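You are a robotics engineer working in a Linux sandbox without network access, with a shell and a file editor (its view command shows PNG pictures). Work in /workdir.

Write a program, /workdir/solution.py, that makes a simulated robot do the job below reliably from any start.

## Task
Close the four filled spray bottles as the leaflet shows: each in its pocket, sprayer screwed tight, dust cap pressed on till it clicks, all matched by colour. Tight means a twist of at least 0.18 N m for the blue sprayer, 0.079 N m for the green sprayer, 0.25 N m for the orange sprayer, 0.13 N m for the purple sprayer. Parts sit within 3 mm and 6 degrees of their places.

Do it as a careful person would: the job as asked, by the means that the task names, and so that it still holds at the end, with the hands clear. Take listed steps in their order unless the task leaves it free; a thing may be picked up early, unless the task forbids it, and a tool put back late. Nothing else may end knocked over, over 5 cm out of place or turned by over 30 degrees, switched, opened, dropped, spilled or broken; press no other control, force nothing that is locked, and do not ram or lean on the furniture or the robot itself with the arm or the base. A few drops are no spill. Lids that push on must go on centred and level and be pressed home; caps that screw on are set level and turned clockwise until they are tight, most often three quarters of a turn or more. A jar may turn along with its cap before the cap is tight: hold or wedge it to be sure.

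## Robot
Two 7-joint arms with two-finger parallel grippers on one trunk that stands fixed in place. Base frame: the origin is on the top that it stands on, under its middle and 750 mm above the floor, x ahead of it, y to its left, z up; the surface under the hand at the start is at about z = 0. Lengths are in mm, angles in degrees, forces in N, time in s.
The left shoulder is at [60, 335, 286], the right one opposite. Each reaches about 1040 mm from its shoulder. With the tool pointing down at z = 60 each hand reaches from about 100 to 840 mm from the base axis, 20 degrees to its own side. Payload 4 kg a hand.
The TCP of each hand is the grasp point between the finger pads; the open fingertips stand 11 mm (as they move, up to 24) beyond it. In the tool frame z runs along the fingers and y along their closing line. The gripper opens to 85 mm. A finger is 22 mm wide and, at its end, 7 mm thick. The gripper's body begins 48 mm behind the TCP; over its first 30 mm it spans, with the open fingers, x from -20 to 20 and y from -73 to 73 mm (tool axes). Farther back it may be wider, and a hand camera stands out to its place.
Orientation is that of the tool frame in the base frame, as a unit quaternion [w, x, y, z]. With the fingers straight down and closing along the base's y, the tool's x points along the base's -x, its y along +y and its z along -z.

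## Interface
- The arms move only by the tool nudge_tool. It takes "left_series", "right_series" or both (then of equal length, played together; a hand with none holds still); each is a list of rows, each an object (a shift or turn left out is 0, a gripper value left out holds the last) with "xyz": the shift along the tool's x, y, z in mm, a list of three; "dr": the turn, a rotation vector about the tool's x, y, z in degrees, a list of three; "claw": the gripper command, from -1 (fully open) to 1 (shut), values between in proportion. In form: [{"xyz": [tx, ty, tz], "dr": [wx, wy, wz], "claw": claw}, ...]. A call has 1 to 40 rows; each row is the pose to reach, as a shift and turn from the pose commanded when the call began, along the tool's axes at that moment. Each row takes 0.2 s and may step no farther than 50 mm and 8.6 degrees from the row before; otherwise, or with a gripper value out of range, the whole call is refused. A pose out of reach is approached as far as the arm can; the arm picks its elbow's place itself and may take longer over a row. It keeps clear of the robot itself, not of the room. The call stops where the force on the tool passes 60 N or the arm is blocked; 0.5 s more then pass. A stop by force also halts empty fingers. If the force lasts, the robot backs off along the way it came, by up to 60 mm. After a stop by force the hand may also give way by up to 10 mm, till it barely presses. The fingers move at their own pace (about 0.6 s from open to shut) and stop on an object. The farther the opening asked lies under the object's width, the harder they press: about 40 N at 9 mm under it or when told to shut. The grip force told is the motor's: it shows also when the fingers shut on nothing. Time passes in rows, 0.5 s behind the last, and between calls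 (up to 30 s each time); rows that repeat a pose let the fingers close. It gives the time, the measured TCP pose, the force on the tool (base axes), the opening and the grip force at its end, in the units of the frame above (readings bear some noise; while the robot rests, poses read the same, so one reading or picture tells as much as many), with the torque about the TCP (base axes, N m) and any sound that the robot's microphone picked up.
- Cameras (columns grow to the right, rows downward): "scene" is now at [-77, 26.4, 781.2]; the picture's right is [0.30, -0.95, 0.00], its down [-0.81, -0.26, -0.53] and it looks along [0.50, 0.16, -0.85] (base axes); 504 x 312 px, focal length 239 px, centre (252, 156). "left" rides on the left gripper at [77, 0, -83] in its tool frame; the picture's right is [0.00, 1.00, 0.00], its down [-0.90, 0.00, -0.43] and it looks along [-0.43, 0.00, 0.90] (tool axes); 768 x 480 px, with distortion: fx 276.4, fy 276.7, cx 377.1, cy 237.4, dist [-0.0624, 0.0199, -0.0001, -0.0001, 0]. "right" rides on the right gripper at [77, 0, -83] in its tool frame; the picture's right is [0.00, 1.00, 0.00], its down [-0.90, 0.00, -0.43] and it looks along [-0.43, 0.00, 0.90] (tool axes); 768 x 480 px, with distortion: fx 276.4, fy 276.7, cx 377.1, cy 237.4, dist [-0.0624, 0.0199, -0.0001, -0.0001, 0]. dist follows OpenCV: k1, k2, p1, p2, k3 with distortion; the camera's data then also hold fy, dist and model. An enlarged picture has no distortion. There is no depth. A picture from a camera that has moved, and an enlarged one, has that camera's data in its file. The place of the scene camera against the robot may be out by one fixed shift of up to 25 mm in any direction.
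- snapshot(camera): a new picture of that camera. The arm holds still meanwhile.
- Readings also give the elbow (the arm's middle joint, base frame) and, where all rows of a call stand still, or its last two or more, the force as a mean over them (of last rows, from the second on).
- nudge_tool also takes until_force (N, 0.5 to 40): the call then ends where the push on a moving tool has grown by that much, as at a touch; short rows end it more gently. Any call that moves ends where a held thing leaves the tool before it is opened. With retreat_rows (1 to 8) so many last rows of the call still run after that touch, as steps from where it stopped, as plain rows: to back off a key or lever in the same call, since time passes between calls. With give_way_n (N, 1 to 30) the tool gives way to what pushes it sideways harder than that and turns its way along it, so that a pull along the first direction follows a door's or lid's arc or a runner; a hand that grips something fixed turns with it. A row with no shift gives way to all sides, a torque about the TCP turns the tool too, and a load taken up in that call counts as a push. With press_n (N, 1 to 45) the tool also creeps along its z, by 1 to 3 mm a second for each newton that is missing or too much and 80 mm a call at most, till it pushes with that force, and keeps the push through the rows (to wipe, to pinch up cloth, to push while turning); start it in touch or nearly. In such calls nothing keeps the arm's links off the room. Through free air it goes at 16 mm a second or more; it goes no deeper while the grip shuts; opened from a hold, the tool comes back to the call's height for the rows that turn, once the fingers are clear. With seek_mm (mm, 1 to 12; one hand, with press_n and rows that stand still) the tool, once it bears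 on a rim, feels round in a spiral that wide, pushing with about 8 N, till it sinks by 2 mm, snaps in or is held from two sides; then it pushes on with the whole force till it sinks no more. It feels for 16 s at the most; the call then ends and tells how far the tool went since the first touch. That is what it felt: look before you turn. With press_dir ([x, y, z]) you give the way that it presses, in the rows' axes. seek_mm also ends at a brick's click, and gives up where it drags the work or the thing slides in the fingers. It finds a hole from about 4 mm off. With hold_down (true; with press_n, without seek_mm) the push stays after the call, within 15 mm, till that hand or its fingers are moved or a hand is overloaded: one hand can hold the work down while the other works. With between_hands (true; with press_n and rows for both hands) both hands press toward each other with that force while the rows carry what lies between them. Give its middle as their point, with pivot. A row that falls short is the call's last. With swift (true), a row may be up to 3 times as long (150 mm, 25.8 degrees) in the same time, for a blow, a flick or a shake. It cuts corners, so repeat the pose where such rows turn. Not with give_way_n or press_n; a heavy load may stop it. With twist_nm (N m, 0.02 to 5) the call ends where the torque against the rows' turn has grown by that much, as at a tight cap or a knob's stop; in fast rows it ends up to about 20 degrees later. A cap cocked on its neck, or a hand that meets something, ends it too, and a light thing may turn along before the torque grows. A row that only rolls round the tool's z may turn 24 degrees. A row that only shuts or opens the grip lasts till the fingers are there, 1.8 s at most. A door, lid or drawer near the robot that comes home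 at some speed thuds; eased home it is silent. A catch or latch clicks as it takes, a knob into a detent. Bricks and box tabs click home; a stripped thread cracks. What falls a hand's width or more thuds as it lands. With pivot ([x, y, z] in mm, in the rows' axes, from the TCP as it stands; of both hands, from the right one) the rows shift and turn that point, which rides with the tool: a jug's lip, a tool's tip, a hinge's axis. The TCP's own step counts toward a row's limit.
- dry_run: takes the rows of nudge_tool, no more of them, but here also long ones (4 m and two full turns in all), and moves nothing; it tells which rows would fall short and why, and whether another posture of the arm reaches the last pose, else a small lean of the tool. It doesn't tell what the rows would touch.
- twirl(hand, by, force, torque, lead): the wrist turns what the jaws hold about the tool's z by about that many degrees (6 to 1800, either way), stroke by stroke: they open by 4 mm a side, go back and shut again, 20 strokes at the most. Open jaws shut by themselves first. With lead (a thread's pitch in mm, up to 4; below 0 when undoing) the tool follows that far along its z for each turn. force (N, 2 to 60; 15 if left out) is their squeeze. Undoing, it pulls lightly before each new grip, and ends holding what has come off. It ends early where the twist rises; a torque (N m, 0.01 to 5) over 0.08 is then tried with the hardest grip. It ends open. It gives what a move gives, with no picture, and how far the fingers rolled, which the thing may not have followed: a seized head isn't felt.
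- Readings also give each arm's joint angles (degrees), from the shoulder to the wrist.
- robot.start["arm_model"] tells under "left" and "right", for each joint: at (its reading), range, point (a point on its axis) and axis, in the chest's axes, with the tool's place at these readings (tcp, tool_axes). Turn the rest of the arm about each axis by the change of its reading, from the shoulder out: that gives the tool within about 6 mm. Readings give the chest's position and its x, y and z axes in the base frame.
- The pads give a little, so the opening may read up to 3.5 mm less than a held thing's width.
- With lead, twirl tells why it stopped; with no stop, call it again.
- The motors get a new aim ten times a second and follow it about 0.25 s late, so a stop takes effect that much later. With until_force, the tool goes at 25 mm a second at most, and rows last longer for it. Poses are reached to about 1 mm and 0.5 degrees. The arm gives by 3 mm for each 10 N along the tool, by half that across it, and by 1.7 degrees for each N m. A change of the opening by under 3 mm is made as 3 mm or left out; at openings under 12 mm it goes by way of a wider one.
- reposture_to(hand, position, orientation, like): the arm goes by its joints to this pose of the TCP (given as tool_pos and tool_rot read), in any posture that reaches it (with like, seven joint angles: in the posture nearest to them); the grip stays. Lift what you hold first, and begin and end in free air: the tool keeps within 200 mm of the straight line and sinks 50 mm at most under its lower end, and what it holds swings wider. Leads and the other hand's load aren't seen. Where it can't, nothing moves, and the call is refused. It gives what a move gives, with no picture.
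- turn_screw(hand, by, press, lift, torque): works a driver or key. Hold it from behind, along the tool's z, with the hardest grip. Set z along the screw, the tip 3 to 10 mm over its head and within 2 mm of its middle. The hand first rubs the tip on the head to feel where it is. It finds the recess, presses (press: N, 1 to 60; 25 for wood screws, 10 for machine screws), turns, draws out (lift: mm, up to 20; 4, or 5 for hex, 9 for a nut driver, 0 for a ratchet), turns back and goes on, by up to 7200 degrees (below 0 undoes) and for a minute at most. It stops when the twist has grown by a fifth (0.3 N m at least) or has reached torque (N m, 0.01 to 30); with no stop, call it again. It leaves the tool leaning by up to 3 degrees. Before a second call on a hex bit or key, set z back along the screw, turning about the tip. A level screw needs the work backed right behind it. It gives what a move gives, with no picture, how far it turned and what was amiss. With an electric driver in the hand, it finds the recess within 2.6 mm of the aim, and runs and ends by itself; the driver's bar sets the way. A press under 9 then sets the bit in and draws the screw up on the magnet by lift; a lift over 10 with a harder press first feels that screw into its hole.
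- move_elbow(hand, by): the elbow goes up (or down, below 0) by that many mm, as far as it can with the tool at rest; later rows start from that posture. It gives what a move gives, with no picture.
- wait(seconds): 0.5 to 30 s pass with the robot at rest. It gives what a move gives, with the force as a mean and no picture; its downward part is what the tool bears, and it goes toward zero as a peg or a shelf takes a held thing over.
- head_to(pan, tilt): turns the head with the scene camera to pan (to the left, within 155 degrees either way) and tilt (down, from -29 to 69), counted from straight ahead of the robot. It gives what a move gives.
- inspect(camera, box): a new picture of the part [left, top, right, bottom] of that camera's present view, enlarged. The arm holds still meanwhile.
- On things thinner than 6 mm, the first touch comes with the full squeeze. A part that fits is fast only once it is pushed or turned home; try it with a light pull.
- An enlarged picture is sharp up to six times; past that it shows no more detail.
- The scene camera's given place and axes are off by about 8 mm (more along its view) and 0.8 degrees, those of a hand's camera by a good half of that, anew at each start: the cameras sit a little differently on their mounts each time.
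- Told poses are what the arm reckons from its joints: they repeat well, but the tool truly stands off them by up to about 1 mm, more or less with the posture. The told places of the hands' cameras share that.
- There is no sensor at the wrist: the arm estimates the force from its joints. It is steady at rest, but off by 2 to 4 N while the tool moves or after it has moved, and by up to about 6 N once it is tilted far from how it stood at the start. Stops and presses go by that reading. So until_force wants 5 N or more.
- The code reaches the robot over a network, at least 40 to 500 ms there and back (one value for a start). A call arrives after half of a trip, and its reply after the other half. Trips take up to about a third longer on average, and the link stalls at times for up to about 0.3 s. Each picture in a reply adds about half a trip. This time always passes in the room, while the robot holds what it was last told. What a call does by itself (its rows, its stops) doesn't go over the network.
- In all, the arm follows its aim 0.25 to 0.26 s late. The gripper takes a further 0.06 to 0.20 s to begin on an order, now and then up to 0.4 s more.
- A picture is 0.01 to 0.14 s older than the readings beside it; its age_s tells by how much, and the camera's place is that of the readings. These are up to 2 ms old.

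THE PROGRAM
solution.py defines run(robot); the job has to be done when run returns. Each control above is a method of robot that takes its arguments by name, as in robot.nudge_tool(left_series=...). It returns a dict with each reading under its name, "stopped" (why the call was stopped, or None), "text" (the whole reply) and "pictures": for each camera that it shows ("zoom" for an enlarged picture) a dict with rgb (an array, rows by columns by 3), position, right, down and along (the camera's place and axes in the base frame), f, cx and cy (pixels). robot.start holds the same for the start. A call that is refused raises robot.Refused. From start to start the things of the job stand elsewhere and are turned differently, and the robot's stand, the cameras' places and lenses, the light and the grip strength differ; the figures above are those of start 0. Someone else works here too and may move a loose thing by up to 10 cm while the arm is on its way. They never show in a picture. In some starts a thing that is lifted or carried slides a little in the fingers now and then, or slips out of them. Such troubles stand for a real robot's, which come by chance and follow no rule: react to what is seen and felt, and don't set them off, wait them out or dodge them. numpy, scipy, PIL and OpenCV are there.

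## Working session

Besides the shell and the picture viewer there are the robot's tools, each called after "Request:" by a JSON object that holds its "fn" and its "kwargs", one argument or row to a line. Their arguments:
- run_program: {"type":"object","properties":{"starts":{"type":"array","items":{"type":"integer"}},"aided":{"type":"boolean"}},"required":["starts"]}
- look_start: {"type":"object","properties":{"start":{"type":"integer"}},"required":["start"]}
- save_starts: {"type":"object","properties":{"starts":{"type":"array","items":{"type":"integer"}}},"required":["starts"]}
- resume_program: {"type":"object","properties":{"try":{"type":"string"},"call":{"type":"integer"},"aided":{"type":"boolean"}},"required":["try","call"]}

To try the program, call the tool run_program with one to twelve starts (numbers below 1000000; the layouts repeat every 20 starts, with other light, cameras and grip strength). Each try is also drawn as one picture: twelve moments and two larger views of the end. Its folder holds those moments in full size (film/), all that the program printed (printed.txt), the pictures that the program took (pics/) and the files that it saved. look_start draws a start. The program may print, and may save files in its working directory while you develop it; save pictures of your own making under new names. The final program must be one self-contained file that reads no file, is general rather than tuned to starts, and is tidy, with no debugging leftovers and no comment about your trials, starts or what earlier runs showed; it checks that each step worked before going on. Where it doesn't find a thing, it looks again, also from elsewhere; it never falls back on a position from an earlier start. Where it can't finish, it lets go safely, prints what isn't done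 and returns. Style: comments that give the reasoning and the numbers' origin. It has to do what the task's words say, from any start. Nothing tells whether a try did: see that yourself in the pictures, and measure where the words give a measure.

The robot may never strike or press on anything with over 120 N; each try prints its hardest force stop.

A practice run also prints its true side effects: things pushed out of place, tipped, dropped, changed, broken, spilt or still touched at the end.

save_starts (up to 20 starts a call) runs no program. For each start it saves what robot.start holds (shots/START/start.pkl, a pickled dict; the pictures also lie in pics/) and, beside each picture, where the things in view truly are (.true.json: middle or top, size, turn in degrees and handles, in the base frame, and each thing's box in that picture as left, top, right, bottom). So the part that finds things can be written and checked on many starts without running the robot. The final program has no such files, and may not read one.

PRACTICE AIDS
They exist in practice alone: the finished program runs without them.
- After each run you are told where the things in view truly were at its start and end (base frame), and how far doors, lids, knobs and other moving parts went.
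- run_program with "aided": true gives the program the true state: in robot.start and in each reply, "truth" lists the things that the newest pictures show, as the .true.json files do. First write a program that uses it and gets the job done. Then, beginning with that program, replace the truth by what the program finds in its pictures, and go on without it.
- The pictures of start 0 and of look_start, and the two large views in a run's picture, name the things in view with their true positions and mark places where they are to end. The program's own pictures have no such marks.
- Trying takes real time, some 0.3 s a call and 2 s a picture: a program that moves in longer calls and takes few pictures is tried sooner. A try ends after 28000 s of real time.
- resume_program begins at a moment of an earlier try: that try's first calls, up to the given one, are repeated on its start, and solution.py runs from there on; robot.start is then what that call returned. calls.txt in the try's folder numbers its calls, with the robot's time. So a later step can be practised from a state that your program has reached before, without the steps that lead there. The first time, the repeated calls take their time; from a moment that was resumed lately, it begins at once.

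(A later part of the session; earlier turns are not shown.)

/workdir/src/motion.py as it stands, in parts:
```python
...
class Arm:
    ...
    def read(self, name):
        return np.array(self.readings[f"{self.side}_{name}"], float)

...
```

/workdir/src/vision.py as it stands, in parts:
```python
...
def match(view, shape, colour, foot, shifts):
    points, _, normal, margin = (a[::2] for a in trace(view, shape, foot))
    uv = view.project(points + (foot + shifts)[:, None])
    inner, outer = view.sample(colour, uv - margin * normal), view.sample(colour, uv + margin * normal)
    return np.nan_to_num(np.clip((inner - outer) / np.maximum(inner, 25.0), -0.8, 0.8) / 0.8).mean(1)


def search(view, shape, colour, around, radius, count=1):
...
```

```bash
cd /workdir; cat src/vision.py; cat src/dev.py; cat build.sh
```

```text
HUE = {"orange": 24.0, "green": 144.0, "blue": 214.0, "purple": 264.0}
ARC = np.radians(np.arange(0.0, 360.0, 10.0))


class View:
    def __init__(self, picture, tool_rot, mount):
        self.rgb = cv2.GaussianBlur(picture["rgb"].astype(np.float32), (0, 0), 0.6)
        u, _, vt = np.linalg.svd(np.array([picture["right"], picture["down"], picture["along"]]).T)
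        self.told_eye, self.told_axes = np.array(picture["position"], float), u @ vt
        self.focal = np.array([picture["f"], picture.get("fy", picture["f"])])
        self.centre = np.array([picture["cx"], picture["cy"]])
        self.dist = np.array(picture.get("dist", np.zeros(5)), float)
        self.tool_rot, self.tints = tool_rot, {}
        self.aim(mount)

    def aim(self, mount):
        self.eye = self.told_eye + self.tool_rot @ mount[:3]
        self.axes = Rotation.from_rotvec(self.tool_rot @ mount[3:], degrees=True).as_matrix() @ self.told_axes

    def project(self, points):
        q = (points - self.eye) @ self.axes
        x = np.clip(q[..., :2] / np.maximum(q[..., 2:], 1e-3), -3.0, 3.0)
        k1, k2, p1, p2, k3 = self.dist
        r2 = (x * x).sum(-1, keepdims=True)
        skew = np.array([p2, p1])
        x = x * (1 + r2 * (k1 + r2 * (k2 + r2 * k3)) + 2 * (x @ skew)[..., None]) + r2 * skew
        return x * self.focal + self.centre

    def tint(self, colour):
        if colour not in self.tints:
            r, g, b = np.moveaxis(self.rgb, -1, 0)
            chroma = ((r - (g + b) / 2) + 0.866j * (g - b)) * np.exp(-1j * np.radians(HUE[colour]))
            self.tints[colour] = np.maximum(chroma.real - 1.5 * np.abs(chroma.imag), 0).astype(np.float32)
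        return self.tints[colour]

    def sample(self, colour, uv):
        return map_coordinates(self.tint(colour), [uv[..., 1], uv[..., 0]], order=1, cval=np.nan)


def spokes(angles):
    return np.stack([np.cos(angles), np.sin(angles), 0 * angles], -1)


def circle(r, z, angles, out, up=0.0):
    s = spokes(angles)
    return np.stack([r * s + z * UP, np.cross(UP, s), out * s + up * UP], 1)


def flanks(r, low, high, eye, out):
    away = np.hypot(eye[0], eye[1])
    sides = spokes(np.arctan2(eye[1], eye[0]) + np.array([1, -1]) * np.arccos(min(r / away, 1.0)))
    return np.array([[r * s + z * UP, UP, out * s] for s in sides for z in np.arange(low + 1.0, high, 2.0)])


def ring(eye):
    return np.vstack([circle(30.5, 0.0, ARC, 3.0), circle(24.0, 0.0, ARC, -3.0)])


def band(eye):
    near = np.arctan2(eye[1], eye[0]) + np.radians(np.linspace(-66, 66, 22))
    return np.vstack([circle(19.6, BAND[1], near, 0.0, 4.5), circle(19.6, BAND[0], near, 0.0, -4.5)])


BAND = [46.0, 56.0]


def stack(*drums):
    def outline(eye):
        edge = np.vstack([part for r, low, high in drums for part in
                          (circle(r, low, ARC, 2.2), circle(r, high, ARC, 2.2), flanks(r, low, high, eye, 2.2))])
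        # Keep the points just outside of which the line of sight misses every drum.
        ray = edge[:, 0] + 0.1 * edge[:, 2] - eye
        free = np.ones(len(edge), bool)
        for r, low, high in drums:
            ends = np.sort((np.array([low, high]) - eye[2]) / ray[:, 2:], axis=1)
            t = np.clip(-(ray[:, :2] @ eye[:2]) / (ray[:, :2] ** 2).sum(1), ends[:, 0], ends[:, 1])
            free &= np.linalg.norm(eye[:2] + t[:, None] * ray[:, :2], axis=1) > r
        return edge[free]
    return outline


def hem(r):
    def outline(eye):
        return circle(r, 0.0, np.arctan2(eye[1], eye[0]) + np.radians(np.linspace(-60, 60, 24)), 0.0, -2.5)
    return outline


sprayer = stack((11.0, 0.0, 16.0), (8.25, 16.0, 22.5), (6.65, 22.5, 41.0))
cap = stack((9.75, 0.0, 28.5))


def trace(view, shape, foot, rot=np.eye(3)):
    edge = shape((view.eye - foot) @ rot)
    point, along, outward = np.moveaxis(edge @ rot.T, 1, 0)
    uv = view.project(foot + point)
    normal = (view.project(foot + point + 0.01 * along) - uv)[:, ::-1] * (1, -1)
    normal /= np.linalg.norm(normal, axis=1, keepdims=True) + 1e-12
    margin = ((view.project(foot + point + outward) - uv) * normal).sum(1, keepdims=True)
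    return edge[:, 0], uv, normal * np.sign(margin), np.maximum(np.abs(margin), 1.5)


def match(view, shape, colour, foot, shifts):
    points, _, normal, margin = (a[::2] for a in trace(view, shape, foot))
    uv = view.project(points + (foot + shifts)[:, None])
    inner, outer = view.sample(colour, uv - margin * normal), view.sample(colour, uv + margin * normal)
    return np.nan_to_num(np.clip((inner - outer) / np.maximum(inner, 25.0), -0.8, 0.8) / 0.8).mean(1)


def search(view, shape, colour, around, radius, count=1):
    grid = np.mgrid[-15:16:2, -15:16:2, :1].reshape(3, -1).T.astype(float)
    n = int(np.ceil((radius - 16) / 32))
    found = []
    for tile in around + 32.0 * np.mgrid[-n:n + 1, -n:n + 1, :1].reshape(3, -1).T:
        if np.linalg.norm(tile - around) > radius + 20:
            continue
        box = view.project(tile + shape(view.eye - tile)[::5, 0] + grid[[0, 15, -16, -1], None]).reshape(-1, 2)
        (u0, v0), (u1, v1) = np.maximum(box.min(0), 0).astype(int), np.maximum(box.max(0), 0).astype(int)
        if view.tint(colour)[v0:v1, u0:u1].max(initial=0) < 15:
            continue
        score = match(view, shape, colour, tile, grid)
        found.append((float(score.max()), tile + grid[score.argmax()]))
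    best = []
    for score, foot in sorted(found, key=lambda f: -f[0]):
        if len(best) < count and all(np.linalg.norm(foot - other) > 20 for _, other in best):
            best.append((score, foot))
    return best


def edges(view, shape, colour, foot, rot=np.eye(3), reach=2.0):
    points, uv, normal, _ = trace(view, shape, foot, rot)
    scale = view.focal[0] / max(1.0, (foot + rot @ points.mean(0) - view.eye) @ view.axes[:, 2])
    span = max(3.0, reach * scale)
    steps = np.arange(-span - 1.0, span + 1.01, 0.25)
    profile = view.sample(colour, uv[:, None] + steps[:, None] * normal[:, None])
    seen = np.isfinite(profile).all(1)
    profile = np.nan_to_num(profile)
    fall = profile[:, :-8] - profile[:, 8:]
    peak = fall.argmax(1)
    strength = fall.max(1)
    weight = np.maximum(fall - 0.5 * strength[:, None], 0) * (np.abs(np.arange(fall.shape[1]) - peak[:, None]) <= 8)
    offset = (weight * steps[4:-4]).sum(1) / (weight.sum(1) + 1e-9)
    good = seen & (strength > 5) & (peak > 0) & (peak < fall.shape[1] - 1)
    return points[good], (uv + offset[:, None] * normal)[good], normal[good], len(points), scale


def misfit(view, found, foot, rot=np.eye(3)):
    points, uv, normal, _, scale = found
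    return ((view.project(foot + points @ rot.T) - uv) * normal).sum(1)


def refine(view, shape, colour, foot):
    share = 0.0
    for reach in (2.5, 1.5):
        found = edges(view, shape, colour, foot, reach=reach)
        if len(found[0]) < 10:
            return foot, 0.0
        fit = least_squares(lambda d: np.append(misfit(view, found, foot + at(d, 0)), 0.1 * d), np.zeros(2), loss="cauchy", f_scale=0.7)
        foot = foot + at(fit.x, 0)
        share = (np.abs(fit.fun[:-2]) < max(1.0, 0.6 * found[4])).sum() / found[3]
    return foot, share


def judge(view, shape, colour, foot):
    foot, share = refine(view, shape, colour, foot)
    return foot, (share + match(view, shape, colour, foot, np.zeros((1, 3)))[0]) / 2

import pickle
np.set_printoptions(suppress=True,precision=2,linewidth=200)
_LOGF=open('log.txt','w')
TRUE={}
BOT={'blue':'fresh','green':'mint','orange':'orange','purple':'lavender'}
def note(*a):
    print(*a,file=_LOGF,flush=True)
def LOG(arm, rows, options, reply):
    s=arm.side
    extra=[l[:170] for l in reply['text'].split('\n') if l and not l.startswith(('left_','right_','chest','head','time','left joints','right joints','stops so far','hardest press'))]
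    extra=['TOUCH' if 'as much as was asked' in l else l for l in extra]
    note(f"  [{reply['time']:.0f}] {s[0]} n{len(rows)}", options or '', reply[s+'_tool_pos'], 'h%.0f l%.0f'%(arm.heading,arm.lean), 'j',[round(j) for j in reply[s+'_joint angles']],'F',reply[s+'_force'],'Tz',reply[s+'_wrist_torque'][2],'w',reply[s+'_grip_width'],reply[s+'_gripper_force'],'ey',round(reply[s+'_elbow'][1]), extra or '')
NPIC=[0]
def keep(reply, arm, name, mount=None):
    NPIC[0]+=1
    TRUE.clear(); TRUE.update({t['name']:{k:t.get(k) for k in ('centre','yaw','tilt','foot_top_z')} for t in reply.get('truth') or []})
    p=dict(list(reply['pictures'].values())[0]); p['truth']=reply.get('truth'); p['tool']=(arm.pos,arm.rot,arm.width); p['side']=arm.side; p['mount']=mount
    p['rgb']=cv2.imencode('.png',p['rgb'])[1]
    if name!='yaw': pickle.dump(p,open(f'{NPIC[0]:03d}_{name}.pkl','wb')); note('PIC',NPIC[0],name)
    return reply
def truth_error(kind,colour,foot):
    n,h={'bottle':(BOT[colour]+' cleaner bottle',44.2),'sprayer':(colour+' sprayer',-24.8),'cap':(colour+' dust cap',14.2)}[kind]
    if n not in TRUE: return np.full(3,np.nan)
    return (foot-(np.array(TRUE[n]['centre'])-h*UP)).round(1)
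def yaw_note(robot,arm,colour):
    if 'truth' not in robot.start: return
    keep(robot.snapshot(camera=arm.side),arm,'yaw')
    a,b=TRUE.get(BOT[colour]+' cleaner bottle'),TRUE.get(colour+' sprayer')
    note('YAW',colour,a and (a['centre'],a['tilt']),a and b and (a['yaw']-b['yaw'])%360, TRUE.get('capping block',{}).get('centre'))
cat src/motion.py src/vision.py src/dev.py src/job.py > solution.py
```

```bash
cd /workdir/runs; for d in 021_*; do echo "== $d"; grep -E "SETBACK|RELOC|ELBOW" $d/log.txt | grep -v "a move was refused" | cut -c1-200; cat $d/printed.txt | cut -c1-150 | grep -v refused; done
```

```text
== 021_start1
ELBOW right [  49.9 -408.9  698.9]
ELBOW left [-49.8 356.  691.1]
ELBOW right [ 104.1 -106.   639.1]
ELBOW left [133.9 301.9 699.1]
ELBOW left [167.9 268.9 687.8]
SETBACK the {} sprayer onto its bottle purple it would not go in
RELOCATED sprayer purple [298.91 441.79  82.  ] [-0.1 -0.2  0.2]
ELBOW left [130.9 303.8 700.1]
SETBACK the {} sprayer onto its bottle blue it would not go in
RELOCATED sprayer blue [249.96 453.58  82.  ] [-0.   0.6  0.2]
ELBOW left [108.3 287.  702. ]
ELBOW left [-51.1 354.  691. ]
ELBOW left [-44.  347.  693.1]
== 021_start10
ELBOW right [  33.1 -372.9  703.9]
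ELBOW left [-57.9 377.  687.1]
ELBOW left [146.  295.1 697.2]
ELBOW left [136.  274.8 696. ]
ELBOW left [-45. 344. 693.]
ELBOW left [-51.2 362.  691.1]
== 021_start11
ELBOW left [ -8.9 289.2 699. ]
ELBOW right [  44.  -393.   702.1]
ELBOW left [-48.9 353.2 692. ]
ELBOW left [143.8 291.9 697. ]
ELBOW left [114.  303.  703.1]
ELBOW left [-38. 334. 695.]
ELBOW left [-53.1 363.  690.1]
== 021_start12
ELBOW left [-38.9 335.1 695. ]
ELBOW right [  43.  -393.   701.9]
ELBOW left [152.1 405.  689.9]
== 021_start13
ELBOW right [  35. -372.  704.]
ELBOW left [ 39. 403. 700.]
ELBOW left [-50.1 354.  691.8]
ELBOW left [177.1 283.  688.2]
ELBOW left [164.  280.1 691.1]
ELBOW left [118.9 293.1 701.1]
ELBOW left [111. 270. 699.]
SETBACK the {} sprayer screwed tight blue the sprayer does not sit on its bottle
SETBACK the {} sprayer screwed tight blue the sprayer does not sit on its bottle
SETBACK the {} sprayer screwed tight blue the sprayer does not sit on its bottle
SETBACK the {} sprayer screwed tight blue the sprayer does not sit on its bottle
ELBOW left [ 72. 259. 701.]
ELBOW left [ 23.9 256.2 697.9]
Not done: the blue sprayer screwed tight (the sprayer does not sit on its bottle), nor the later steps for that colour.
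== 021_start14
ELBOW right [  40.  -383.9  702.9]
Not done: stopped in row 7 (left hand): the arm was blocked; the commanded pose is now the measured one
== 021_start18
ELBOW right [  37.2 -377.   702.8]
ELBOW left [141.1 267.  694. ]
ELBOW left [119.  290.9 701.1]
ELBOW left [-39.1 331.8 695.1]
SETBACK the {} sprayer screwed tight green the sprayer does not sit on its bottle
SETBACK the {} sprayer screwed tight green the sprayer does not sit on its bottle
SETBACK the {} sprayer screwed tight green the sprayer does not sit on its bottle
SETBACK the {} sprayer screwed tight green the sprayer does not sit on its bottle
ELBOW left [-33.9 328.9 696. ]
Not done: the green sprayer screwed tight (the sprayer does not sit on its bottle), nor the later steps for that colour.
== 021_start2
ELBOW right [  49.  -403.1  699.9]
ELBOW left [154.  422.1 686.1]
== 021_start4
ELBOW right [  55.9 -420.9  696.9]
ELBOW right [110.1 -77.9 618.9]
ELBOW left [113.9 404.  696.9]
== 021_start6
ELBOW left [-45.  347.  692.9]
ELBOW right [  27.9 -350.1  705. ]
ELBOW left [ 62.  297.1 705.9]
ELBOW left [-53.1 361.  690.2]
ELBOW left [-38.9 340.2 695.1]
== 021_start7
ELBOW left [148.  428.9 684.9]
ELBOW left [ 42.  377.1 704.1]
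ELBOW left [-35.1 331.  696.2]
SETBACK the {} sprayer screwed tight orange the sprayer does not sit on its bottle
SETBACK the {} sprayer screwed tight orange the sprayer does not sit on its bottle
SETBACK the {} sprayer screwed tight orange the sprayer does not sit on its bottle
SETBACK the {} sprayer screwed tight orange the sprayer does not sit on its bottle
ELBOW left [-46.  343.8 693.1]
Not done: the orange sprayer screwed tight (the sprayer does not sit on its bottle), nor the later steps for that colour.
== 021_start9
ELBOW left [-53.2 363.  690. ]
ELBOW left [-54.9 370.  689. ]
ELBOW left [191.  273.  681.8]
ELBOW left [169.9 273.1 688.1]
ELBOW left [122.9 289.9 700. ]
ELBOW left [ 94.9 305.  705.2]
ELBOW left [-44.2 343.9 694. ]
ELBOW left [-34.9 331.9 695.9]
```

```bash
cd /workdir/runs; cat 021_start14/log.txt | cut -c1-260; ls 021_start14
```

```text
  [5] l n23  [340.6, 400.2, 299.6] h20 l-0 j [-7, -2, 7, 110, 0, 72, -6] F [-1.1, -0.9, -0.2] Tz 0.08 w 85.2 0.2 ey 334 
  [7] l n6  [228.3, 490.5, 430.1] h20 l0 j [-15, -12, 21, 94, 4, 98, 16] F [1.6, -0.8, -3.1] Tz -0.04 w 40.5 0.0 ey 313 
  [9] r n6  [309.7, 129.7, 319.8] h180 l0 j [60, 30, -3, 64, 2, 86, 118] F [0.9, 0.9, -0.3] Tz -0.01 w 85.2 0.0 ey -152 
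PIC 1 survey
  [16] r n15  [207.8, 215.9, 195.4] h90 l-0 j [84, 40, 17, 70, -12, 71, 23] F [1.9, 0.2, 1.6] Tz -0.01 w 85.2 0.0 ey -60 
PIC 2 calib
  [18] r n5  [276.9, 186.1, 129.9] h90 l0 j [75, 43, 16, 77, -12, 62, 32] F [1.1, -0.5, 0.5] Tz -0.04 w 85.2 0.1 ey -51 
PIC 3 calib
  [24] r n21  [276.0, 185.7, 130.5] h-65 l-0 j [94, 51, 54, 78, -42, 71, -103] F [0.4, 0.2, -1.1] Tz 0.0 w 85.2 0.0 ey 1 
  [26] r n4  [277.5, 185.8, 129.3] h-80 l0 j [95, 52, 56, 78, -44, 72, -116] F [1.1, 2.8, -2.1] Tz -0.04 w 85.2 0.1 ey 6 
PIC 4 calib
  [28] r n5  [207.5, 215.7, 195.6] h-80 l-0 j [102, 49, 60, 71, -41, 81, -127] F [1.7, -0.8, -1.1] Tz 0.04 w 85.2 0.1 ey -14 
PIC 5 calib
CALIB right [  5.26   3.83 -10.14   0.18  -0.19   0.04] [201.4 220.8  30. ] 16 0.342 [ 0.1 -0.1 -0.1 -0.1  0.  -0.2 -0.1 -0.1  0.2  0.1  0.1 -0.1] {'centre': [202.0, 220.0, 15.0], 'yaw': -90.0, 'tilt': 0, 'foot_top_z': [0.0, 30.0]}
  [34] r n12  [239.3, 221.6, 150.1] h-0 l-0 j [91, 48, 39, 71, -30, 71, -52] F [2.6, 2.1, -1.3] Tz -0.05 w 48.5 0.0 ey -14 
  [35] r n5  [238.2, 220.5, 61.6] h0 l-0 j [91, 54, 37, 77, -34, 60, -48] F [2.5, -0.3, -1.6] Tz 0.11 w 48.5 0.1 ey 13 
  [37] r n2 {'until_force': 10} [239.3, 221.3, 37.7] h0 l-0 j [90, 56, 36, 77, -35, 58, -47] F [1.1, 0.7, -0.5] Tz 0.08 w 47.9 0.0 ey 21 
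  [39] r n1  [238.7, 220.5, 38.0] h0 l-0 j [90, 56, 36, 77, -35, 58, -48] F [0.1, -4.8, 2.5] Tz 0.19 w 40.8 34.9 ey 21 
  [41] r n9  [256.9, 222.2, 38.0] h0 l0 j [88, 57, 36, 75, -35, 59, -46] F [-5.1, 0.0, 1.5] Tz -0.01 w 40.8 34.7 ey 24 
  [44] r n1  [258.9, 221.7, 37.5] h0 l0 j [88, 57, 36, 75, -35, 59, -46] F [0.3, -0.5, -1.8] Tz -0.01 w 46.4 0.0 ey 24 
  [45] r n3  [261.9, 221.0, 98.2] h0 l0 j [88, 52, 37, 72, -32, 66, -48] F [2.8, 1.4, -1.3] Tz 0.02 w 46.4 0.1 ey 4 
  [47] r n5  [224.5, 220.7, 194.8] h0 l-0 j [93, 45, 41, 68, -28, 76, -54] F [2.8, 0.2, -0.9] Tz 0.07 w 85.2 0.1 ey -31 
PIC 6 shifted
BLOCK 4 [221.7 222.1  30. ] [-2.7  1.3  0. ] -0.0
  [51] r n15  [330.2, -269.9, 351.1] h45 l-0 j [80, -13, 56, 104, 10, 83, 18] F [1.6, 0.2, -2.2] Tz 0.07 w 40.5 0.1 ey -417 
ELBOW right [  40.  -383.9  702.9]
  [55] l n6  [341.1, 399.4, 300.4] h20 l-0 j [-7, -2, 7, 110, 0, 72, -6] F [-0.9, -1.8, 0.3] Tz -0.07 w 40.5 0.1 ey 334 
  [58] l n12  [221.4, 222.5, 194.4] h90 l0 j [-11, -7, -39, 135, -6, 51, -113] F [-1.6, -0.9, -0.9] Tz 0.19 w 84.8 0.1 ey 325 
PIC 7 calib
  [60] l n5  [292.2, 191.9, 130.3] h90 l-0 j [-1, 16, -39, 132, 18, 37, -140] F [0.5, -2.7, -0.3] Tz -0.05 w 84.8 0.1 ey 340 
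PIC 8 calib
  [66] l n21  [292.1, 192.6, 130.7] h-65 l-0 j [-26, 38, -82, 131, 49, 54, -22] F [-0.6, -0.5, -0.5] Tz 0.14 w 84.8 0.1 ey 453 
  [68] l n5  [291.6, 191.9, 129.2] h-80 l0 j [-25, 42, -84, 131, 52, 58, -12] F [0.4, -2.6, -0.4] Tz 0.07 w 84.8 0.0 ey 458 
PIC 9 calib
  [70] l n5  [221.2, 223.4, 194.9] h-80 l-0 j [-45, 36, -112, 135, 36, 66, -9] F [1.0, -1.4, -2.0] Tz -0.07 w 84.8 0.0 ey 511 
PIC 10 calib
CALIB left [-3.83 -1.93 -3.34  0.19 -0.5  -0.13] [221.5 222.   30. ] 16 0.191 [-0.1 -0.1 -0.2  0.2  0.2  0.1 -0.1 -0.1  0.2  0.1  0.  -0.1] {'centre': [223.0, 221.0, 15.0], 'yaw': -90.0, 'tilt': 0, 'foot_top_z': [0.0, 30.0]}
  [74] l n15  [262.2, 282.7, 231.5] h-46 l0 j [-67, 36, -116, 128, 33, 73, -19] F [-1.8, -2.3, -0.7] Tz 0.01 w 84.8 0.0 ey 558 ['the left upper arm leant on something, up to 42 N', 'stopped in row 7 (left hand): the arm was blocked; the commanded pose is now t
001_survey.pkl
002_calib.pkl
003_calib.pkl
004_calib.pkl
005_calib.pkl
006_shifted.pkl
007_calib.pkl
008_calib.pkl
009_calib.pkl
010_calib.pkl
calls.txt
film
film.png
log.txt
pics
printed.txt
solution.py
```

```bash
cd /workdir/runs; python3 - <<'E'
import re,glob
for d in sorted(glob.glob('021_*')):
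    L=open(d+'/log.txt').read().split('\n')
    last='';best={}
    for l in L:
        if l.startswith('PIC'): last=re.sub(r'_(blue|green|orange|purple)','',l.split()[2])
        m=re.search(r'\] l n.* ey (-?\d+)',l)
        if m: best[last]=max(best.get(last,0),int(m.group(1)))
    print(d,{k:v for k,v in best.items() if v>430})
E
grep -h -E "^HOP sprayer|^INHAND sprayer|FIND bottle|RING" 021_start7/log.txt | tail -42 | cut -c1-150
```

```text
021_start1 {'calib': 452, 'hover_sprayer': 456, 'near_sprayer': 463}
021_start10 {'calib': 468}
021_start11 {'calib': 482, 'near_sprayer': 443}
021_start12 {'survey_sprayer': 431, 'hover_sprayer': 432}
021_start13 {'over_bottle': 435, 'seated': 483}
021_start14 {'calib': 558}
021_start18 {'hover_sprayer': 442, 'near_sprayer': 442}
021_start2 {'survey_sprayer': 446, 'hover_sprayer': 447}
021_start4 {'survey_sprayer': 433, 'hover_sprayer': 460}
021_start6 {'hover_sprayer': 449, 'near_sprayer': 461}
021_start7 {'survey_sprayer': 451, 'hover_sprayer': 460, 'screw': 560, 'setback': 469, 'survey_cap': 448}
021_start9 {'calib': 463, 'survey_cap': 440}
RING purple [265.  232.6  30. ] 0.7 [0.7 0.1 0. ]
FIND bottle purple [265.3 232.6   8. ] 0.98 err [ 0.3 -0.4  0.2]
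INHAND sprayer green 1.0 0.83 0.96 [-0.9  0.8  0. ] err [-0.9 -0.5 -0.8]
RING green [340.  232.5  30. ] 0.75 [0.6 0.2 0. ]
INHAND sprayer green -1.0 0.81 1.0 [-0.2 -0.6  0. ] err [-0.9  0.1 -0.3]
FIND bottle green [338.8 233.4   8. ] 0.95 err [-0.2  0.4  0.2]
HOP sprayer green [-0.39 -0.27  0.  ] 96.0
HOP sprayer green [ 0.93 -0.36 -0.01] 95.5
HOP sprayer green [-0.46  0.19 -0.  ] 87.6
INHAND sprayer purple 0.0 0.91 1.0 [-0.9  0.2 -0. ] err [-1.4 -0.2 -0.8]
RING purple [265.  232.8  30. ] 0.74 [0.6 0.3 0. ]
INHAND sprayer purple -1.0 0.92 1.0 [-0.  -0.3 -0. ] err [-0.8 -0.1 -0.7]
FIND bottle purple [264.6 233.    8. ] 0.94 err [-0.4 -0.   0.2]
HOP sprayer purple [ 0.66 -0.13 -0.  ] 96.1
HOP sprayer purple [ 0.51  0.57 -0.  ] 95.9
HOP sprayer purple [-1.04  0.49  0.01] 95.8
HOP sprayer purple [ 0.1  -0.64 -0.  ] 95.1
HOP sprayer purple [0.26 1.07 0.  ] 95.0
HOP sprayer purple [-0.27 -0.74 -0.  ] 87.4
INHAND sprayer blue 0.0 0.85 0.96 [-0.8  0.4  0. ] err [-1.6 -0.1 -0.1]
RING blue [339.7 307.6  30. ] 0.77 [0.2 0.3 0. ]
INHAND sprayer blue 0.0 0.85 0.88 [-0.   0.1  0. ] err [-0.5 -0.4 -0.2]
FIND bottle blue [339.3 307.4   8. ] 0.93 err [-0.7 -0.6  0.2]
HOP sprayer blue [-0.14  0.1  -0.  ] 88.5
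INHAND sprayer orange 0.0 0.83 0.96 [-0.6 -0.   0. ] err [-0.7 -0.  -0.8]
RING orange [264.6 308.   30. ] 0.7 [0.1 0.5 0. ]
INHAND sprayer orange -1.0 0.86 0.88 [-0.   0.4  0. ] err [-0.9 -0.1 -0.5]
FIND bottle orange [264.1 308.2   8. ] 0.99 err [-0.9  0.2  0.2]
HOP sprayer orange [ 0.5   0.66 -0.03] 95.9
HOP sprayer orange [ 0.61 -0.27 -0.04] 95.6
HOP sprayer orange [-0.24 -0.15  0.02] 95.6
HOP sprayer orange [ 1.02 -0.72 -0.06] 95.4
HOP sprayer orange [0.03 1.12 0.  ] 94.8
HOP sprayer orange [-0.56 -0.54  0.04] 94.6
HOP sprayer orange [ 0.23  0.48 -0.02] 94.5
HOP sprayer orange [ 1.96 -0.46 -0.13] 94.3
HOP sprayer orange [-1.41  0.61  0.11] 93.8
HOP sprayer orange [ 0.39 -1.75 -0.04] 93.4
HOP sprayer orange [ 0.32  0.89 -0.02] 93.4
HOP sprayer orange [-0.8  -0.99  0.05] 92.8
HOP sprayer orange [ 0.74  0.72 -0.05] 92.6
HOP sprayer orange [ 1.62 -0.55 -0.12] 92.5
```

```bash
cd /workdir/runs; cat > ../hops.py <<'E'
import re,glob,sys
kind=sys.argv[2] if len(sys.argv)>2 else 'sprayer'
for d in sorted(glob.glob(sys.argv[1]+'_*')):
    L=open(d+'/log.txt').read().split('\n')
    cur=[];lean=None;out=[]
    def flush():
        global cur
        if cur: out.append(f"{cur[0][0][:2]} l{cur[0][4]} n{len(cur)} ({cur[-1][1]:+.1f},{cur[-1][2]:+.1f}) z{cur[-1][3]}")
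        cur=[]
    for l in L:
        m=re.search(r' l(-?\d+) j',l)
        if m: lean=m.group(1)
        if l.startswith('PIC'): flush()
        m=re.match(r'HOP '+kind+r' (\w+) \[(.*)\] (.*)',l)
        if m:
            v=[float(x) for x in m.group(2).split()]
            cur.append((m.group(1),v[0],v[1],float(m.group(3)),lean))
    flush()
    print(d,' | '.join(out))
E
python3 ../hops.py 021; python3 ../hops.py 021 bottle
```

```text
021_start1 gr l-0 n7 (+0.2,+0.5) z88.1 | pu l8 n19 (+1.5,+1.4) z94.5 | pu l8 n1 (-0.6,-0.2) z88.4 | bl l0 n19 (+0.8,+0.5) z94.6 | bl l-0 n1 (-0.1,+0.1) z88.6 | or l12 n1 (+0.5,+0.3) z88.8
021_start10 gr l-0 n1 (+0.3,+0.2) z89.1 | pu l2 n1 (+0.3,-0.1) z88.6 | bl l-0 n3 (-0.9,+0.5) z88.6 | or l10 n1 (-0.1,+0.5) z89.0
021_start11 gr l0 n3 (-0.8,-0.2) z88.8 | pu l0 n1 (-0.2,+0.5) z89.0 | bl l0 n1 (-0.4,-0.1) z88.6 | or l8 n1 (+0.1,-0.1) z88.2
021_start12 gr l0 n1 (+0.7,+0.8) z88.7 | pu l0 n1 (+0.0,-0.3) z88.8 | bl l-0 n1 (-0.3,-0.4) z89.1 | or l2 n1 (+0.2,-0.2) z89.2
021_start13 gr l1 n5 (-0.3,+0.6) z89.2 | pu l0 n5 (-0.7,+0.6) z87.4 | bl l-0 n16 (+1.0,-1.8) z92.5 | or l4 n4 (+0.5,+0.0) z88.2
021_start14 
021_start18 gr l-0 n3 (-0.9,+0.2) z92.2 | pu l10 n2 (+0.7,+0.5) z87.7 | bl l12 n1 (-0.1,+0.5) z88.4 | or l22 n2 (+0.8,+0.1) z88.9
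021_start2 gr l-0 n1 (+0.1,-0.2) z88.5 | pu l-0 n1 (-0.0,-0.1) z88.6 | bl l-0 n7 (-0.1,+0.8) z88.6 | or l2 n3 (-1.1,+0.1) z89.2
021_start4 gr l0 n1 (-0.3,-0.3) z88.6 | pu l8 n1 (-0.0,+0.4) z88.1 | bl l-0 n1 (-0.1,+0.1) z88.8 | or l12 n1 (-0.1,+0.1) z88.3
021_start6 gr l-0 n3 (-1.0,+0.1) z87.9 | pu l2 n3 (-1.1,+0.1) z87.7 | bl l2 n1 (-0.3,-0.0) z88.5 | or l10 n5 (-0.5,+0.0) z87.2
021_start7 gr l-0 n3 (-0.5,+0.2) z87.6 | pu l0 n6 (-0.3,-0.7) z87.4 | bl l0 n1 (-0.1,+0.1) z88.5 | or l4 n14 (+1.6,-0.6) z92.5
021_start9 gr l-0 n3 (-0.6,+0.5) z87.9 | pu l-0 n1 (+0.3,+0.7) z88.9 | bl l-0 n3 (-0.8,-0.6) z88.2 | or l4 n1 (+0.0,+0.4) z88.6
021_start1 bl l0 n1 (-0.6,-0.5) z8.1 | or l-0 n3 (-2.5,+0.5) z5.1 | gr l-0 n1 (+0.2,+0.5) z8.3 | pu l0 n1 (-0.5,-0.6) z8.2
021_start10 bl l0 n1 (+0.2,+0.5) z8.0 | or l0 n1 (-0.2,+0.1) z8.2 | gr l0 n1 (-0.6,+0.7) z7.7 | pu l-0 n1 (+0.1,+0.2) z8.3
021_start11 bl l0 n1 (+0.1,+0.7) z8.0 | or l0 n1 (+0.6,+0.1) z8.2 | gr l0 n1 (-0.3,+0.2) z8.0 | pu l0 n1 (+0.1,+0.4) z8.1
021_start12 bl l0 n1 (-0.2,-0.5) z8.4 | or l0 n1 (-0.2,+0.4) z8.1 | gr l-0 n1 (+0.0,+0.2) z8.0 | pu l-0 n1 (+0.6,+0.0) z8.1
021_start13 bl l0 n3 (-1.8,-0.2) z4.1 | or l0 n1 (+0.4,-0.6) z7.8 | gr l0 n1 (+0.3,+0.4) z5.4 | pu l0 n1 (-0.0,+0.7) z8.0
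021_start14 
021_start18 bl l0 n1 (+0.7,-0.1) z7.8 | or l0 n3 (-2.2,+0.3) z7.8 | gr l0 n1 (+0.1,-0.1) z8.0 | pu l0 n1 (-0.2,-0.0) z8.3
021_start2 bl l-0 n1 (-0.1,-0.1) z8.2 | or l-0 n1 (-0.0,+0.0) z8.1 | gr l0 n1 (+0.1,+0.6) z8.0 | pu l-0 n1 (+0.7,-0.4) z7.9
021_start4 bl l-0 n1 (+0.2,-0.1) z7.9 | or l0 n1 (-0.2,+0.7) z8.0 | gr l-0 n1 (+0.5,-0.4) z8.2 | pu l0 n1 (-0.6,+0.3) z8.0
021_start6 bl l-0 n3 (-2.8,-0.7) z4.5 | or l0 n1 (-0.3,+0.0) z8.1 | gr l-0 n1 (+0.7,+0.0) z7.9 | pu l-0 n1 (+0.9,-0.2) z8.0
021_start7 bl l-0 n1 (-0.5,-0.2) z8.0 | or l0 n1 (-0.2,-0.1) z8.0 | gr l0 n1 (-0.4,-0.1) z8.3 | pu l-0 n1 (+0.1,-0.1) z7.9
021_start9 bl l0 n3 (-1.7,-0.5) z5.1 | or l-0 n1 (+0.9,-0.1) z8.4 | gr l-0 n1 (+0.1,-0.1) z8.4 | pu l-0 n1 (+0.0,+0.0) z8.3
```

```bash
cd /workdir/runs; awk '/PIC .* hover_sprayer_orange/{f=1} f{print} /PIC .* screw/{if(f) exit}' 021_start7/log.txt | cut -c1-200 | sed 's/ j \[[^]]*\]//' | head -70
```

```text
PIC 37 hover_sprayer_orange
FIND sprayer orange [263.5 422.9  82. ] 0.98 err [ 0.5 -0.1  0.2]
  [308] l n3  [263.7, 423.3, 144.7] h18 l4 F [0.9, 0.6, 0.3] Tz -0.3 w 38.9 0.1 ey 387 
  [311] l n5 {'until_force': 8} [265.0, 423.2, 109.6] h19 l4 F [0.2, 0.9, 1.3] Tz 0.06 w 38.9 0.1 ey 422 
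  [312] l n1  [264.9, 423.2, 109.5] h19 l4 F [0.2, 1.0, 1.2] Tz 0.05 w 22.1 45.7 ey 422 
  [313] l n3  [264.5, 424.0, 144.5] h19 l4 F [1.5, 0.3, -0.6] Tz -0.12 w 22.1 45.7 ey 391 
  [315] l n5  [264.4, 426.0, 189.8] h19 l4 F [1.8, 0.8, -2.5] Tz -0.23 w 22.1 45.3 ey 351 
  [316] l n4  [265.3, 422.9, 244.9] h19 l4 F [2.0, 2.0, -0.8] Tz -0.35 w 22.1 45.6 ey 309 
  [318] l n7  [266.2, 314.8, 245.5] h-7 l4 F [1.5, 2.1, 0.2] Tz 0.07 w 22.1 46.1 ey 282 
PIC 38 over_sprayer_orange
INHAND sprayer orange 0.0 0.83 0.96 [-0.6 -0.   0. ] err [-0.7 -0.  -0.8]
RING orange [264.6 308.   30. ] 0.7 [0.1 0.5 0. ]
  [320] l n5  [267.8, 314.2, 204.4] h-8 l4 F [-0.3, -0.7, -0.3] Tz -0.31 w 22.1 45.7 ey 320 
  [322] l n5 {'until_force': 6} [267.7, 315.4, 187.8] h-8 l4 F [1.3, -0.6, -0.2] Tz -0.17 w 22.1 45.4 ey 339 
  [324] l n7 {'until_force': 6} [266.6, 307.0, 157.6] h-8 l4 F [-0.4, 0.0, 1.3] Tz -0.04 w 22.1 46.0 ey 368 
  [326] l n8 {'until_force': 6} [267.1, 308.1, 129.8] h-8 l4 F [1.3, -0.2, 0.9] Tz -0.17 w 22.1 45.6 ey 392 
PIC 39 near_sprayer_orange
INHAND sprayer orange -1.0 0.86 0.88 [-0.   0.4  0. ] err [-0.9 -0.1 -0.5]
FIND bottle orange [264.1 308.2   8. ] 0.99 err [-0.9  0.2  0.2]
  [327] l n3  [266.2, 308.6, 126.2] h-8 l4 F [1.8, 0.6, -0.9] Tz -0.11 w 22.1 45.6 ey 395 
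  [329] l n3  [266.5, 307.6, 126.3] h-8 l4 F [1.2, 1.1, -1.0] Tz -0.13 w 22.1 45.2 ey 394 
  [330] l n8 {'until_force': 6} [266.4, 307.4, 123.4] h-8 l4 F [0.4, 1.8, 0.8] Tz -0.12 w 22.1 45.9 ey 395 ['TOUCH']
HOP sprayer orange [ 0.5   0.66 -0.03] 95.9
  [331] l n3  [267.0, 308.4, 125.9] h-8 l4 F [1.5, 2.0, -0.9] Tz -0.29 w 22.1 45.7 ey 395 
  [332] l n3  [266.8, 308.5, 126.8] h-8 l4 F [-1.5, 1.0, -1.9] Tz -0.11 w 22.1 46.3 ey 394 
  [334] l n8 {'until_force': 6} [267.1, 308.0, 123.1] h-8 l4 F [1.0, 2.3, -0.2] Tz -0.09 w 22.1 45.5 ey 395 ['TOUCH']
HOP sprayer orange [ 0.61 -0.27 -0.04] 95.6
  [335] l n3  [265.2, 308.4, 126.3] h-8 l4 F [1.2, -0.2, -0.7] Tz -0.19 w 22.1 45.3 ey 392 
  [336] l n3  [266.1, 308.5, 126.2] h-7 l4 F [0.6, 0.3, -0.6] Tz -0.15 w 22.1 45.8 ey 394 
  [337] l n8 {'until_force': 6} [265.8, 308.2, 123.1] h-8 l4 F [1.6, 0.1, 0.2] Tz -0.02 w 22.1 46.2 ey 395 ['TOUCH']
HOP sprayer orange [-0.24 -0.15  0.02] 95.6
  [339] l n3  [266.2, 309.5, 126.5] h-7 l4 F [0.2, -0.3, 0.7] Tz -0.16 w 22.1 46.0 ey 394 
  [340] l n3  [267.2, 308.8, 126.4] h-7 l4 F [-0.9, 0.1, 0.6] Tz -0.14 w 22.1 45.3 ey 392 
  [341] l n8 {'until_force': 6} [266.7, 308.5, 122.9] h-7 l4 F [-0.2, 1.6, 0.0] Tz -0.26 w 22.1 45.9 ey 394 ['TOUCH']
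HOP sprayer orange [ 1.02 -0.72 -0.06] 95.4
  [342] l n3  [265.8, 308.1, 125.9] h-7 l4 F [2.2, 0.1, -2.1] Tz -0.15 w 22.1 45.9 ey 393 
  [344] l n3  [266.2, 307.2, 126.9] h-7 l4 F [1.4, 1.9, -0.9] Tz -0.26 w 22.1 45.6 ey 393 
  [345] l n8 {'until_force': 6} [266.3, 307.3, 122.3] h-7 l4 F [1.6, 0.5, 1.4] Tz 0.09 w 22.1 46.2 ey 395 ['TOUCH']
HOP sprayer orange [0.03 1.12 0.  ] 94.8
  [346] l n3  [265.7, 308.6, 126.6] h-8 l4 F [1.2, 2.2, -0.5] Tz -0.14 w 22.1 45.9 ey 390 
  [348] l n8 {'until_force': 6} [265.7, 308.6, 122.1] h-8 l4 F [1.9, 2.0, -0.5] Tz -0.13 w 22.1 45.9 ey 392 ['TOUCH']
HOP sprayer orange [-0.56 -0.54  0.04] 94.6
  [349] l n3  [266.3, 307.7, 126.3] h-8 l4 F [-0.1, -0.5, 0.0] Tz -0.08 w 22.1 46.2 ey 393 
  [350] l n3  [266.3, 307.6, 126.3] h-8 l4 F [-1.1, 0.3, -1.0] Tz -0.13 w 22.1 46.1 ey 391 
  [352] l n8 {'until_force': 6} [266.7, 307.5, 122.0] h-8 l4 F [0.9, 0.3, 1.5] Tz 0.06 w 22.1 46.1 ey 393 ['TOUCH']
HOP sprayer orange [ 0.23  0.48 -0.02] 94.5
  [353] l n3  [266.9, 309.0, 126.3] h-8 l4 F [0.5, 0.0, -1.3] Tz -0.16 w 22.1 45.4 ey 394 
  [354] l n3  [268.2, 308.3, 126.3] h-8 l4 F [-0.1, 0.3, -0.5] Tz -0.04 w 22.1 45.8 ey 392 
  [356] l n8 {'until_force': 6} [268.3, 308.3, 121.8] h-8 l4 F [-0.3, 1.4, 2.0] Tz 0.0 w 22.1 45.2 ey 393 ['TOUCH']
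HOP sprayer orange [ 1.96 -0.46 -0.13] 94.3
  [357] l n3  [265.0, 307.9, 125.9] h-8 l4 F [0.9, 0.8, -0.2] Tz -0.2 w 22.1 46.1 ey 390 
  [358] l n3  [264.9, 308.0, 126.6] h-8 l4 F [0.6, 2.3, 0.1] Tz -0.26 w 22.1 45.7 ey 392 
  [360] l n8 {'until_force': 6} [265.0, 308.2, 121.3] h-8 l4 F [1.0, 0.9, -0.3] Tz -0.25 w 22.1 46.2 ey 395 ['TOUCH']
HOP sprayer orange [-1.41  0.61  0.11] 93.8
  [361] l n3  [266.1, 309.1, 126.6] h-8 l4 F [0.4, 0.3, -0.2] Tz -0.33 w 22.1 46.0 ey 390 
  [362] l n3  [267.0, 310.1, 126.5] h-8 l4 F [0.1, -0.3, 0.7] Tz -0.35 w 22.1 46.0 ey 393 
  [364] l n8 {'until_force': 6} [266.8, 310.2, 120.9] h-8 l4 F [1.7, 0.0, 1.1] Tz -0.22 w 22.1 45.6 ey 396 ['TOUCH']
HOP sprayer orange [ 0.39 -1.75 -0.04] 93.4
  [365] l n3  [265.5, 306.3, 126.1] h-8 l4 F [2.8, 0.2, -0.4] Tz -0.12 w 22.1 46.2 ey 389 
  [366] l n3  [266.3, 307.4, 126.9] h-8 l4 F [1.9, 1.2, 0.2] Tz -0.21 w 22.1 45.9 ey 390 
  [368] l n8 {'until_force': 6} [266.6, 307.4, 120.9] h-8 l4 F [0.9, 0.4, 2.4] Tz -0.12 w 22.1 46.2 ey 393 ['TOUCH']
HOP sprayer orange [ 0.32  0.89 -0.02] 93.4
  [369] l n3  [264.1, 309.0, 126.3] h-8 l4 F [1.6, 0.7, -1.7] Tz -0.26 w 22.1 46.0 ey 390 
  [370] l n3  [265.6, 309.4, 127.2] h-8 l4 F [0.8, 0.6, -1.6] Tz -0.29 w 22.1 46.5 ey 390 
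  [372] l n8 {'until_force': 6} [266.0, 308.8, 120.3] h-8 l4 F [1.4, 0.3, 2.1] Tz -0.16 w 22.1 45.8 ey 393 ['TOUCH']
HOP sprayer orange [-0.8  -0.99  0.05] 92.8
  [373] l n3  [267.0, 307.5, 126.5] h-8 l4 F [1.4, 0.1, -2.1] Tz -0.11 w 22.1 45.6 ey 390 
  [374] l n3  [266.9, 307.5, 126.5] h-8 l4 F [1.4, 0.0, -2.1] Tz -0.12 w 22.1 46.1 ey 390 
  [376] l n8 {'until_force': 6} [267.7, 307.4, 120.1] h-8 l4 F [0.3, 1.5, 0.9] Tz -0.12 w 22.1 46.2 ey 393 ['TOUCH']
HOP sprayer orange [ 0.74  0.72 -0.05] 92.6
```

```bash
cd /workdir; grep -l seek runs/*/calls.txt runs/*/solution.py old/*/* src/* 2>/dev/null | head -20; grep -h -i "seek" runs/*/printed.txt runs/*/log.txt 2>/dev/null | cut -c1-420 | head -20
```

```text
(no output)
```

```bash
cd /workdir/runs; for sc in 13:blue 1:orange 6:blue 9:blue 18:orange 13:green; do s=${sc%:*}; c=${sc#*:}; echo "== $s $c"; grep -E "^(HOP bottle $c|INHAND bottle $c)" 021_start$s/log.txt | cut -c1-150;  grep -m1 -E "^RING $c" 021_start$s/log.txt; done; echo; grep -E "^(HOP sprayer green|INHAND sprayer green|FIND bottle green)" 021_start18/log.txt; grep -E "^(HOP sprayer blue|INHAND sprayer blue|FIND bottle blue)" 021_start13/log.txt;  grep -E "^(HOP sprayer purple|INHAND sprayer purple|FIND bottle purple)" 021_start1/log.txt
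```

```text
== 13 blue
INHAND bottle blue -1.0 0.94 0.98 [-0.7 -0.2 -0. ] err [0.  0.2 0.2]
INHAND bottle blue -4.0 0.97 1.0 [-1.4  0.2  4. ] err [-1.5 -1.5 -4. ]
HOP bottle blue [-0.21  0.2   0.  ] 22.6
HOP bottle blue [ 2.98  0.09 -0.  ] 25.2
HOP bottle blue [-1.77 -0.21  0.  ] 4.1
RING blue [339.4 307.7  30. ] 0.56 [-0.6 -0.2  0. ]
== 1 orange
INHAND bottle orange -3.0 0.87 0.95 [-1.  -0.8  3. ] err [-1.  -2.2 -2.9]
INHAND bottle orange 1.0 0.9 0.91 [-1.3  0.3 -0. ] err [-2.5 -1.3 -3.6]
HOP bottle orange [ 0.11 -0.74  0.  ] 23.9
HOP bottle orange [ 2.31  0.69 -0.  ] 26.1
HOP bottle orange [-2.49  0.51 -0.  ] 5.1
RING orange [213.6 308.4  30. ] 0.7 [-1.6  0.9  0. ]
== 6 blue
INHAND bottle blue -2.0 0.95 1.0 [-0.   0.2 -0. ] err [ 0.2 -1.2 -0.2]
INHAND bottle blue -4.0 0.96 1.0 [-0.9  0.7  4. ] err [-1.3 -3.2 -3.3]
HOP bottle blue [0.03 0.22 0.  ] 22.0
HOP bottle blue [ 3.16 -0.18 -0.02] 24.7
HOP bottle blue [-2.77 -0.69 -0.01] 4.5
RING blue [289.9 256.5  30. ] 0.65 [-0.8 -1.4  0. ]
== 9 blue
INHAND bottle blue -3.0 0.91 0.95 [-1.6  0.   3. ] err [-0.2 -2.7 -3. ]
INHAND bottle blue -1.0 0.92 1.0 [ 0.2  0.8 -0. ] err [-2.  -2.  -3.8]
HOP bottle blue [-0.33  0.17  0.  ] 23.7
HOP bottle blue [ 2.32  0.13 -0.  ] 25.1
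HOP bottle blue [-1.73 -0.47  0.  ] 5.1
RING blue [339.1 307.3  30. ] 0.51 [-0.  -0.3  0. ]
== 18 orange
INHAND bottle orange -2.0 0.91 0.98 [-0.1  0.1 -0. ] err [ 0.7 -1.6 -0.3]
INHAND bottle orange -1.0 0.9 0.98 [-0.2  0.2 -0. ] err [-0.7 -1.5 -0.8]
HOP bottle orange [-0.5   0.36  0.  ] 24.2
HOP bottle orange [3.11 0.46 0.  ] 28.2
HOP bottle orange [-2.2   0.29 -0.  ] 7.8
RING orange [200.4 307.   30. ] 0.72 [-0.7 -0.8  0. ]
== 13 green
INHAND bottle green 0.0 0.88 0.75 [0.2 0.4 0. ] err [ 1.1 -0.8 -0.5]
INHAND bottle green -3.0 0.89 0.73 [-0.3  0.2  3. ] err [-0.4 -1.9 -2.7]
HOP bottle green [ 0.32  0.41 -0.  ] 5.4
RING green [340.1 231.6  30. ] 0.64 [ 0.3 -1.4  0. ]

FIND bottle green [328.1 120.    4. ] 0.94 err [ 0.1 -1.   0.2]
FIND bottle green [328.9 120.    4. ] 0.98 err [ 0.9 -1.   0.2]
FIND bottle green [329.  120.7   4. ] 0.97 err [ 1.  -0.3  0.2]
FIND bottle green [327.9 119.8   4. ] 0.91 err [-0.1 -1.2  0.2]
FIND bottle green [275.7 231.7   8. ] 0.94 err [-0.3 -1.3  0.2]
INHAND sprayer green 2.0 0.84 0.92 [-2.  -0.1 -0. ] err [-0.7  0.1  0. ]
INHAND sprayer green -3.0 0.9 1.0 [-0.9 -0.3  3. ] err [-1.5  1.1 -3.3]
FIND bottle green [276.4 232.9   8. ] 0.9 err [ 0.4 -0.1  0.2]
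HOP sprayer green [ 0.46 -0.61  0.  ] 93.3
HOP sprayer green [ 1.02  0.48 -0.  ] 92.7
HOP sprayer green [-0.88  0.24 -0.  ] 92.2
FIND bottle blue [308.4 131.3   4. ] 1.0 err [ 0.4 -0.7  0.2]
FIND bottle blue [308.3 132.2   4. ] 0.99 err [0.3 0.2 0.2]
FIND bottle blue [339.2 308.5   8. ] 0.98 err [0.2 0.5 0.2]
INHAND sprayer blue 0.0 0.85 0.92 [-1.  -0.7 -0. ] err [-0.3  0.8 -0.1]
INHAND sprayer blue 0.0 0.86 0.88 [-0.3  0.7 -0. ] err [-0.6 -0.1 -0.4]
FIND bottle blue [338.7 308.7   8. ] 0.91 err [-0.3  0.7  0.2]
HOP sprayer blue [0.74 0.18 0.  ] 96.6
HOP sprayer blue [0.53 0.04 0.  ] 96.5
HOP sprayer blue [-0.75  0.08  0.  ] 96.1
HOP sprayer blue [ 0.22 -0.48  0.  ] 96.0
HOP sprayer blue [-0.24  1.13  0.01] 95.6
HOP sprayer blue [ 0.01 -0.81 -0.  ] 95.6
HOP sprayer blue [ 0.44  1.21 -0.  ] 95.2
HOP sprayer blue [ 0.77 -1.29 -0.01] 95.0
HOP sprayer blue [-1.03  0.55 -0.  ] 94.3
HOP sprayer blue [ 0.27 -1.49  0.  ] 94.6
HOP sprayer blue [-0.12  1.57 -0.01] 93.9
HOP sprayer blue [-1.66 -0.18 -0.01] 93.6
HOP sprayer blue [1.23 0.53 0.  ] 93.3
HOP sprayer blue [2.63 0.49 0.01] 93.0
HOP sprayer blue [-0.93  0.04 -0.  ] 92.6
HOP sprayer blue [ 1.   -1.76  0.01] 92.5
FIND bottle purple [349.4  43.5   4. ] 0.97 err [-0.6 -0.5  0.2]
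FIND bottle purple
FIND bottle purple
FIND bottle purple
FIND bottle purple [349.2  44.4   4. ] 0.91 err [-0.8  0.4  0.2]
FIND bottle purple [213.2 233.8   8. ] 0.9 err [-0.8  0.8  0.2]
INHAND sprayer purple -1.0 0.97 1.0 [-0.3  0.4  0. ] err [-0.  -0.4 -0.2]
INHAND sprayer purple 0.0 0.94 0.96 [-0.3  0.1  0. ] err [ 0.4 -0.5 -0.3]
FIND bottle purple [214.3 233.3   8. ] 0.98 err [0.3 0.3 0.2]
HOP sprayer purple [ 0.12  0.32 -0.02] 96.4
HOP sprayer purple [ 1.19  0.35 -0.17] 96.1
HOP sprayer purple [-0.7   0.15  0.1 ] 96.3
HOP sprayer purple [ 0.37 -0.54 -0.05] 96.0
HOP sprayer purple [-0.54  0.4   0.07] 96.4
HOP sprayer purple [-0.02 -0.77 -0.  ] 96.3
HOP sprayer purple [ 0.74  1.48 -0.1 ] 96.5
HOP sprayer purple [ 0.78 -0.48 -0.11] 96.4
HOP sprayer purple [-0.97  0.73  0.13] 96.2
HOP sprayer purple [-0.28 -1.3   0.04] 95.8
HOP sprayer purple [-0.06  1.8   0.02] 96.1
HOP sprayer purple [-1.18 -0.75  0.17] 95.7
HOP sprayer purple [ 1.21  0.02 -0.17] 95.4
HOP sprayer purple [ 1.53  0.21 -0.22] 95.6
HOP sprayer purple [-1.5   0.57  0.2 ] 95.2
HOP sprayer purple [ 0.25 -1.32 -0.04] 95.2
HOP sprayer purple [-0.76  1.6   0.11] 95.2
HOP sprayer purple [-0.71 -1.11  0.09] 94.7
HOP sprayer purple [ 1.47  1.43 -0.21] 94.5
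INHAND sprayer purple 0.0 0.95 1.0 [-1.3  0.2  0.2] err [ 0.2 -0.2 -0.2]
INHAND sprayer purple -1.0 0.97 1.0 [-0.   0.3  0. ] err [ 0.  -0.7 -0.8]
FIND bottle purple [214.  232.7   8. ] 0.97 err [-0.  -0.3  0.2]
HOP sprayer purple [-0.56 -0.18  0.08] 88.4
```

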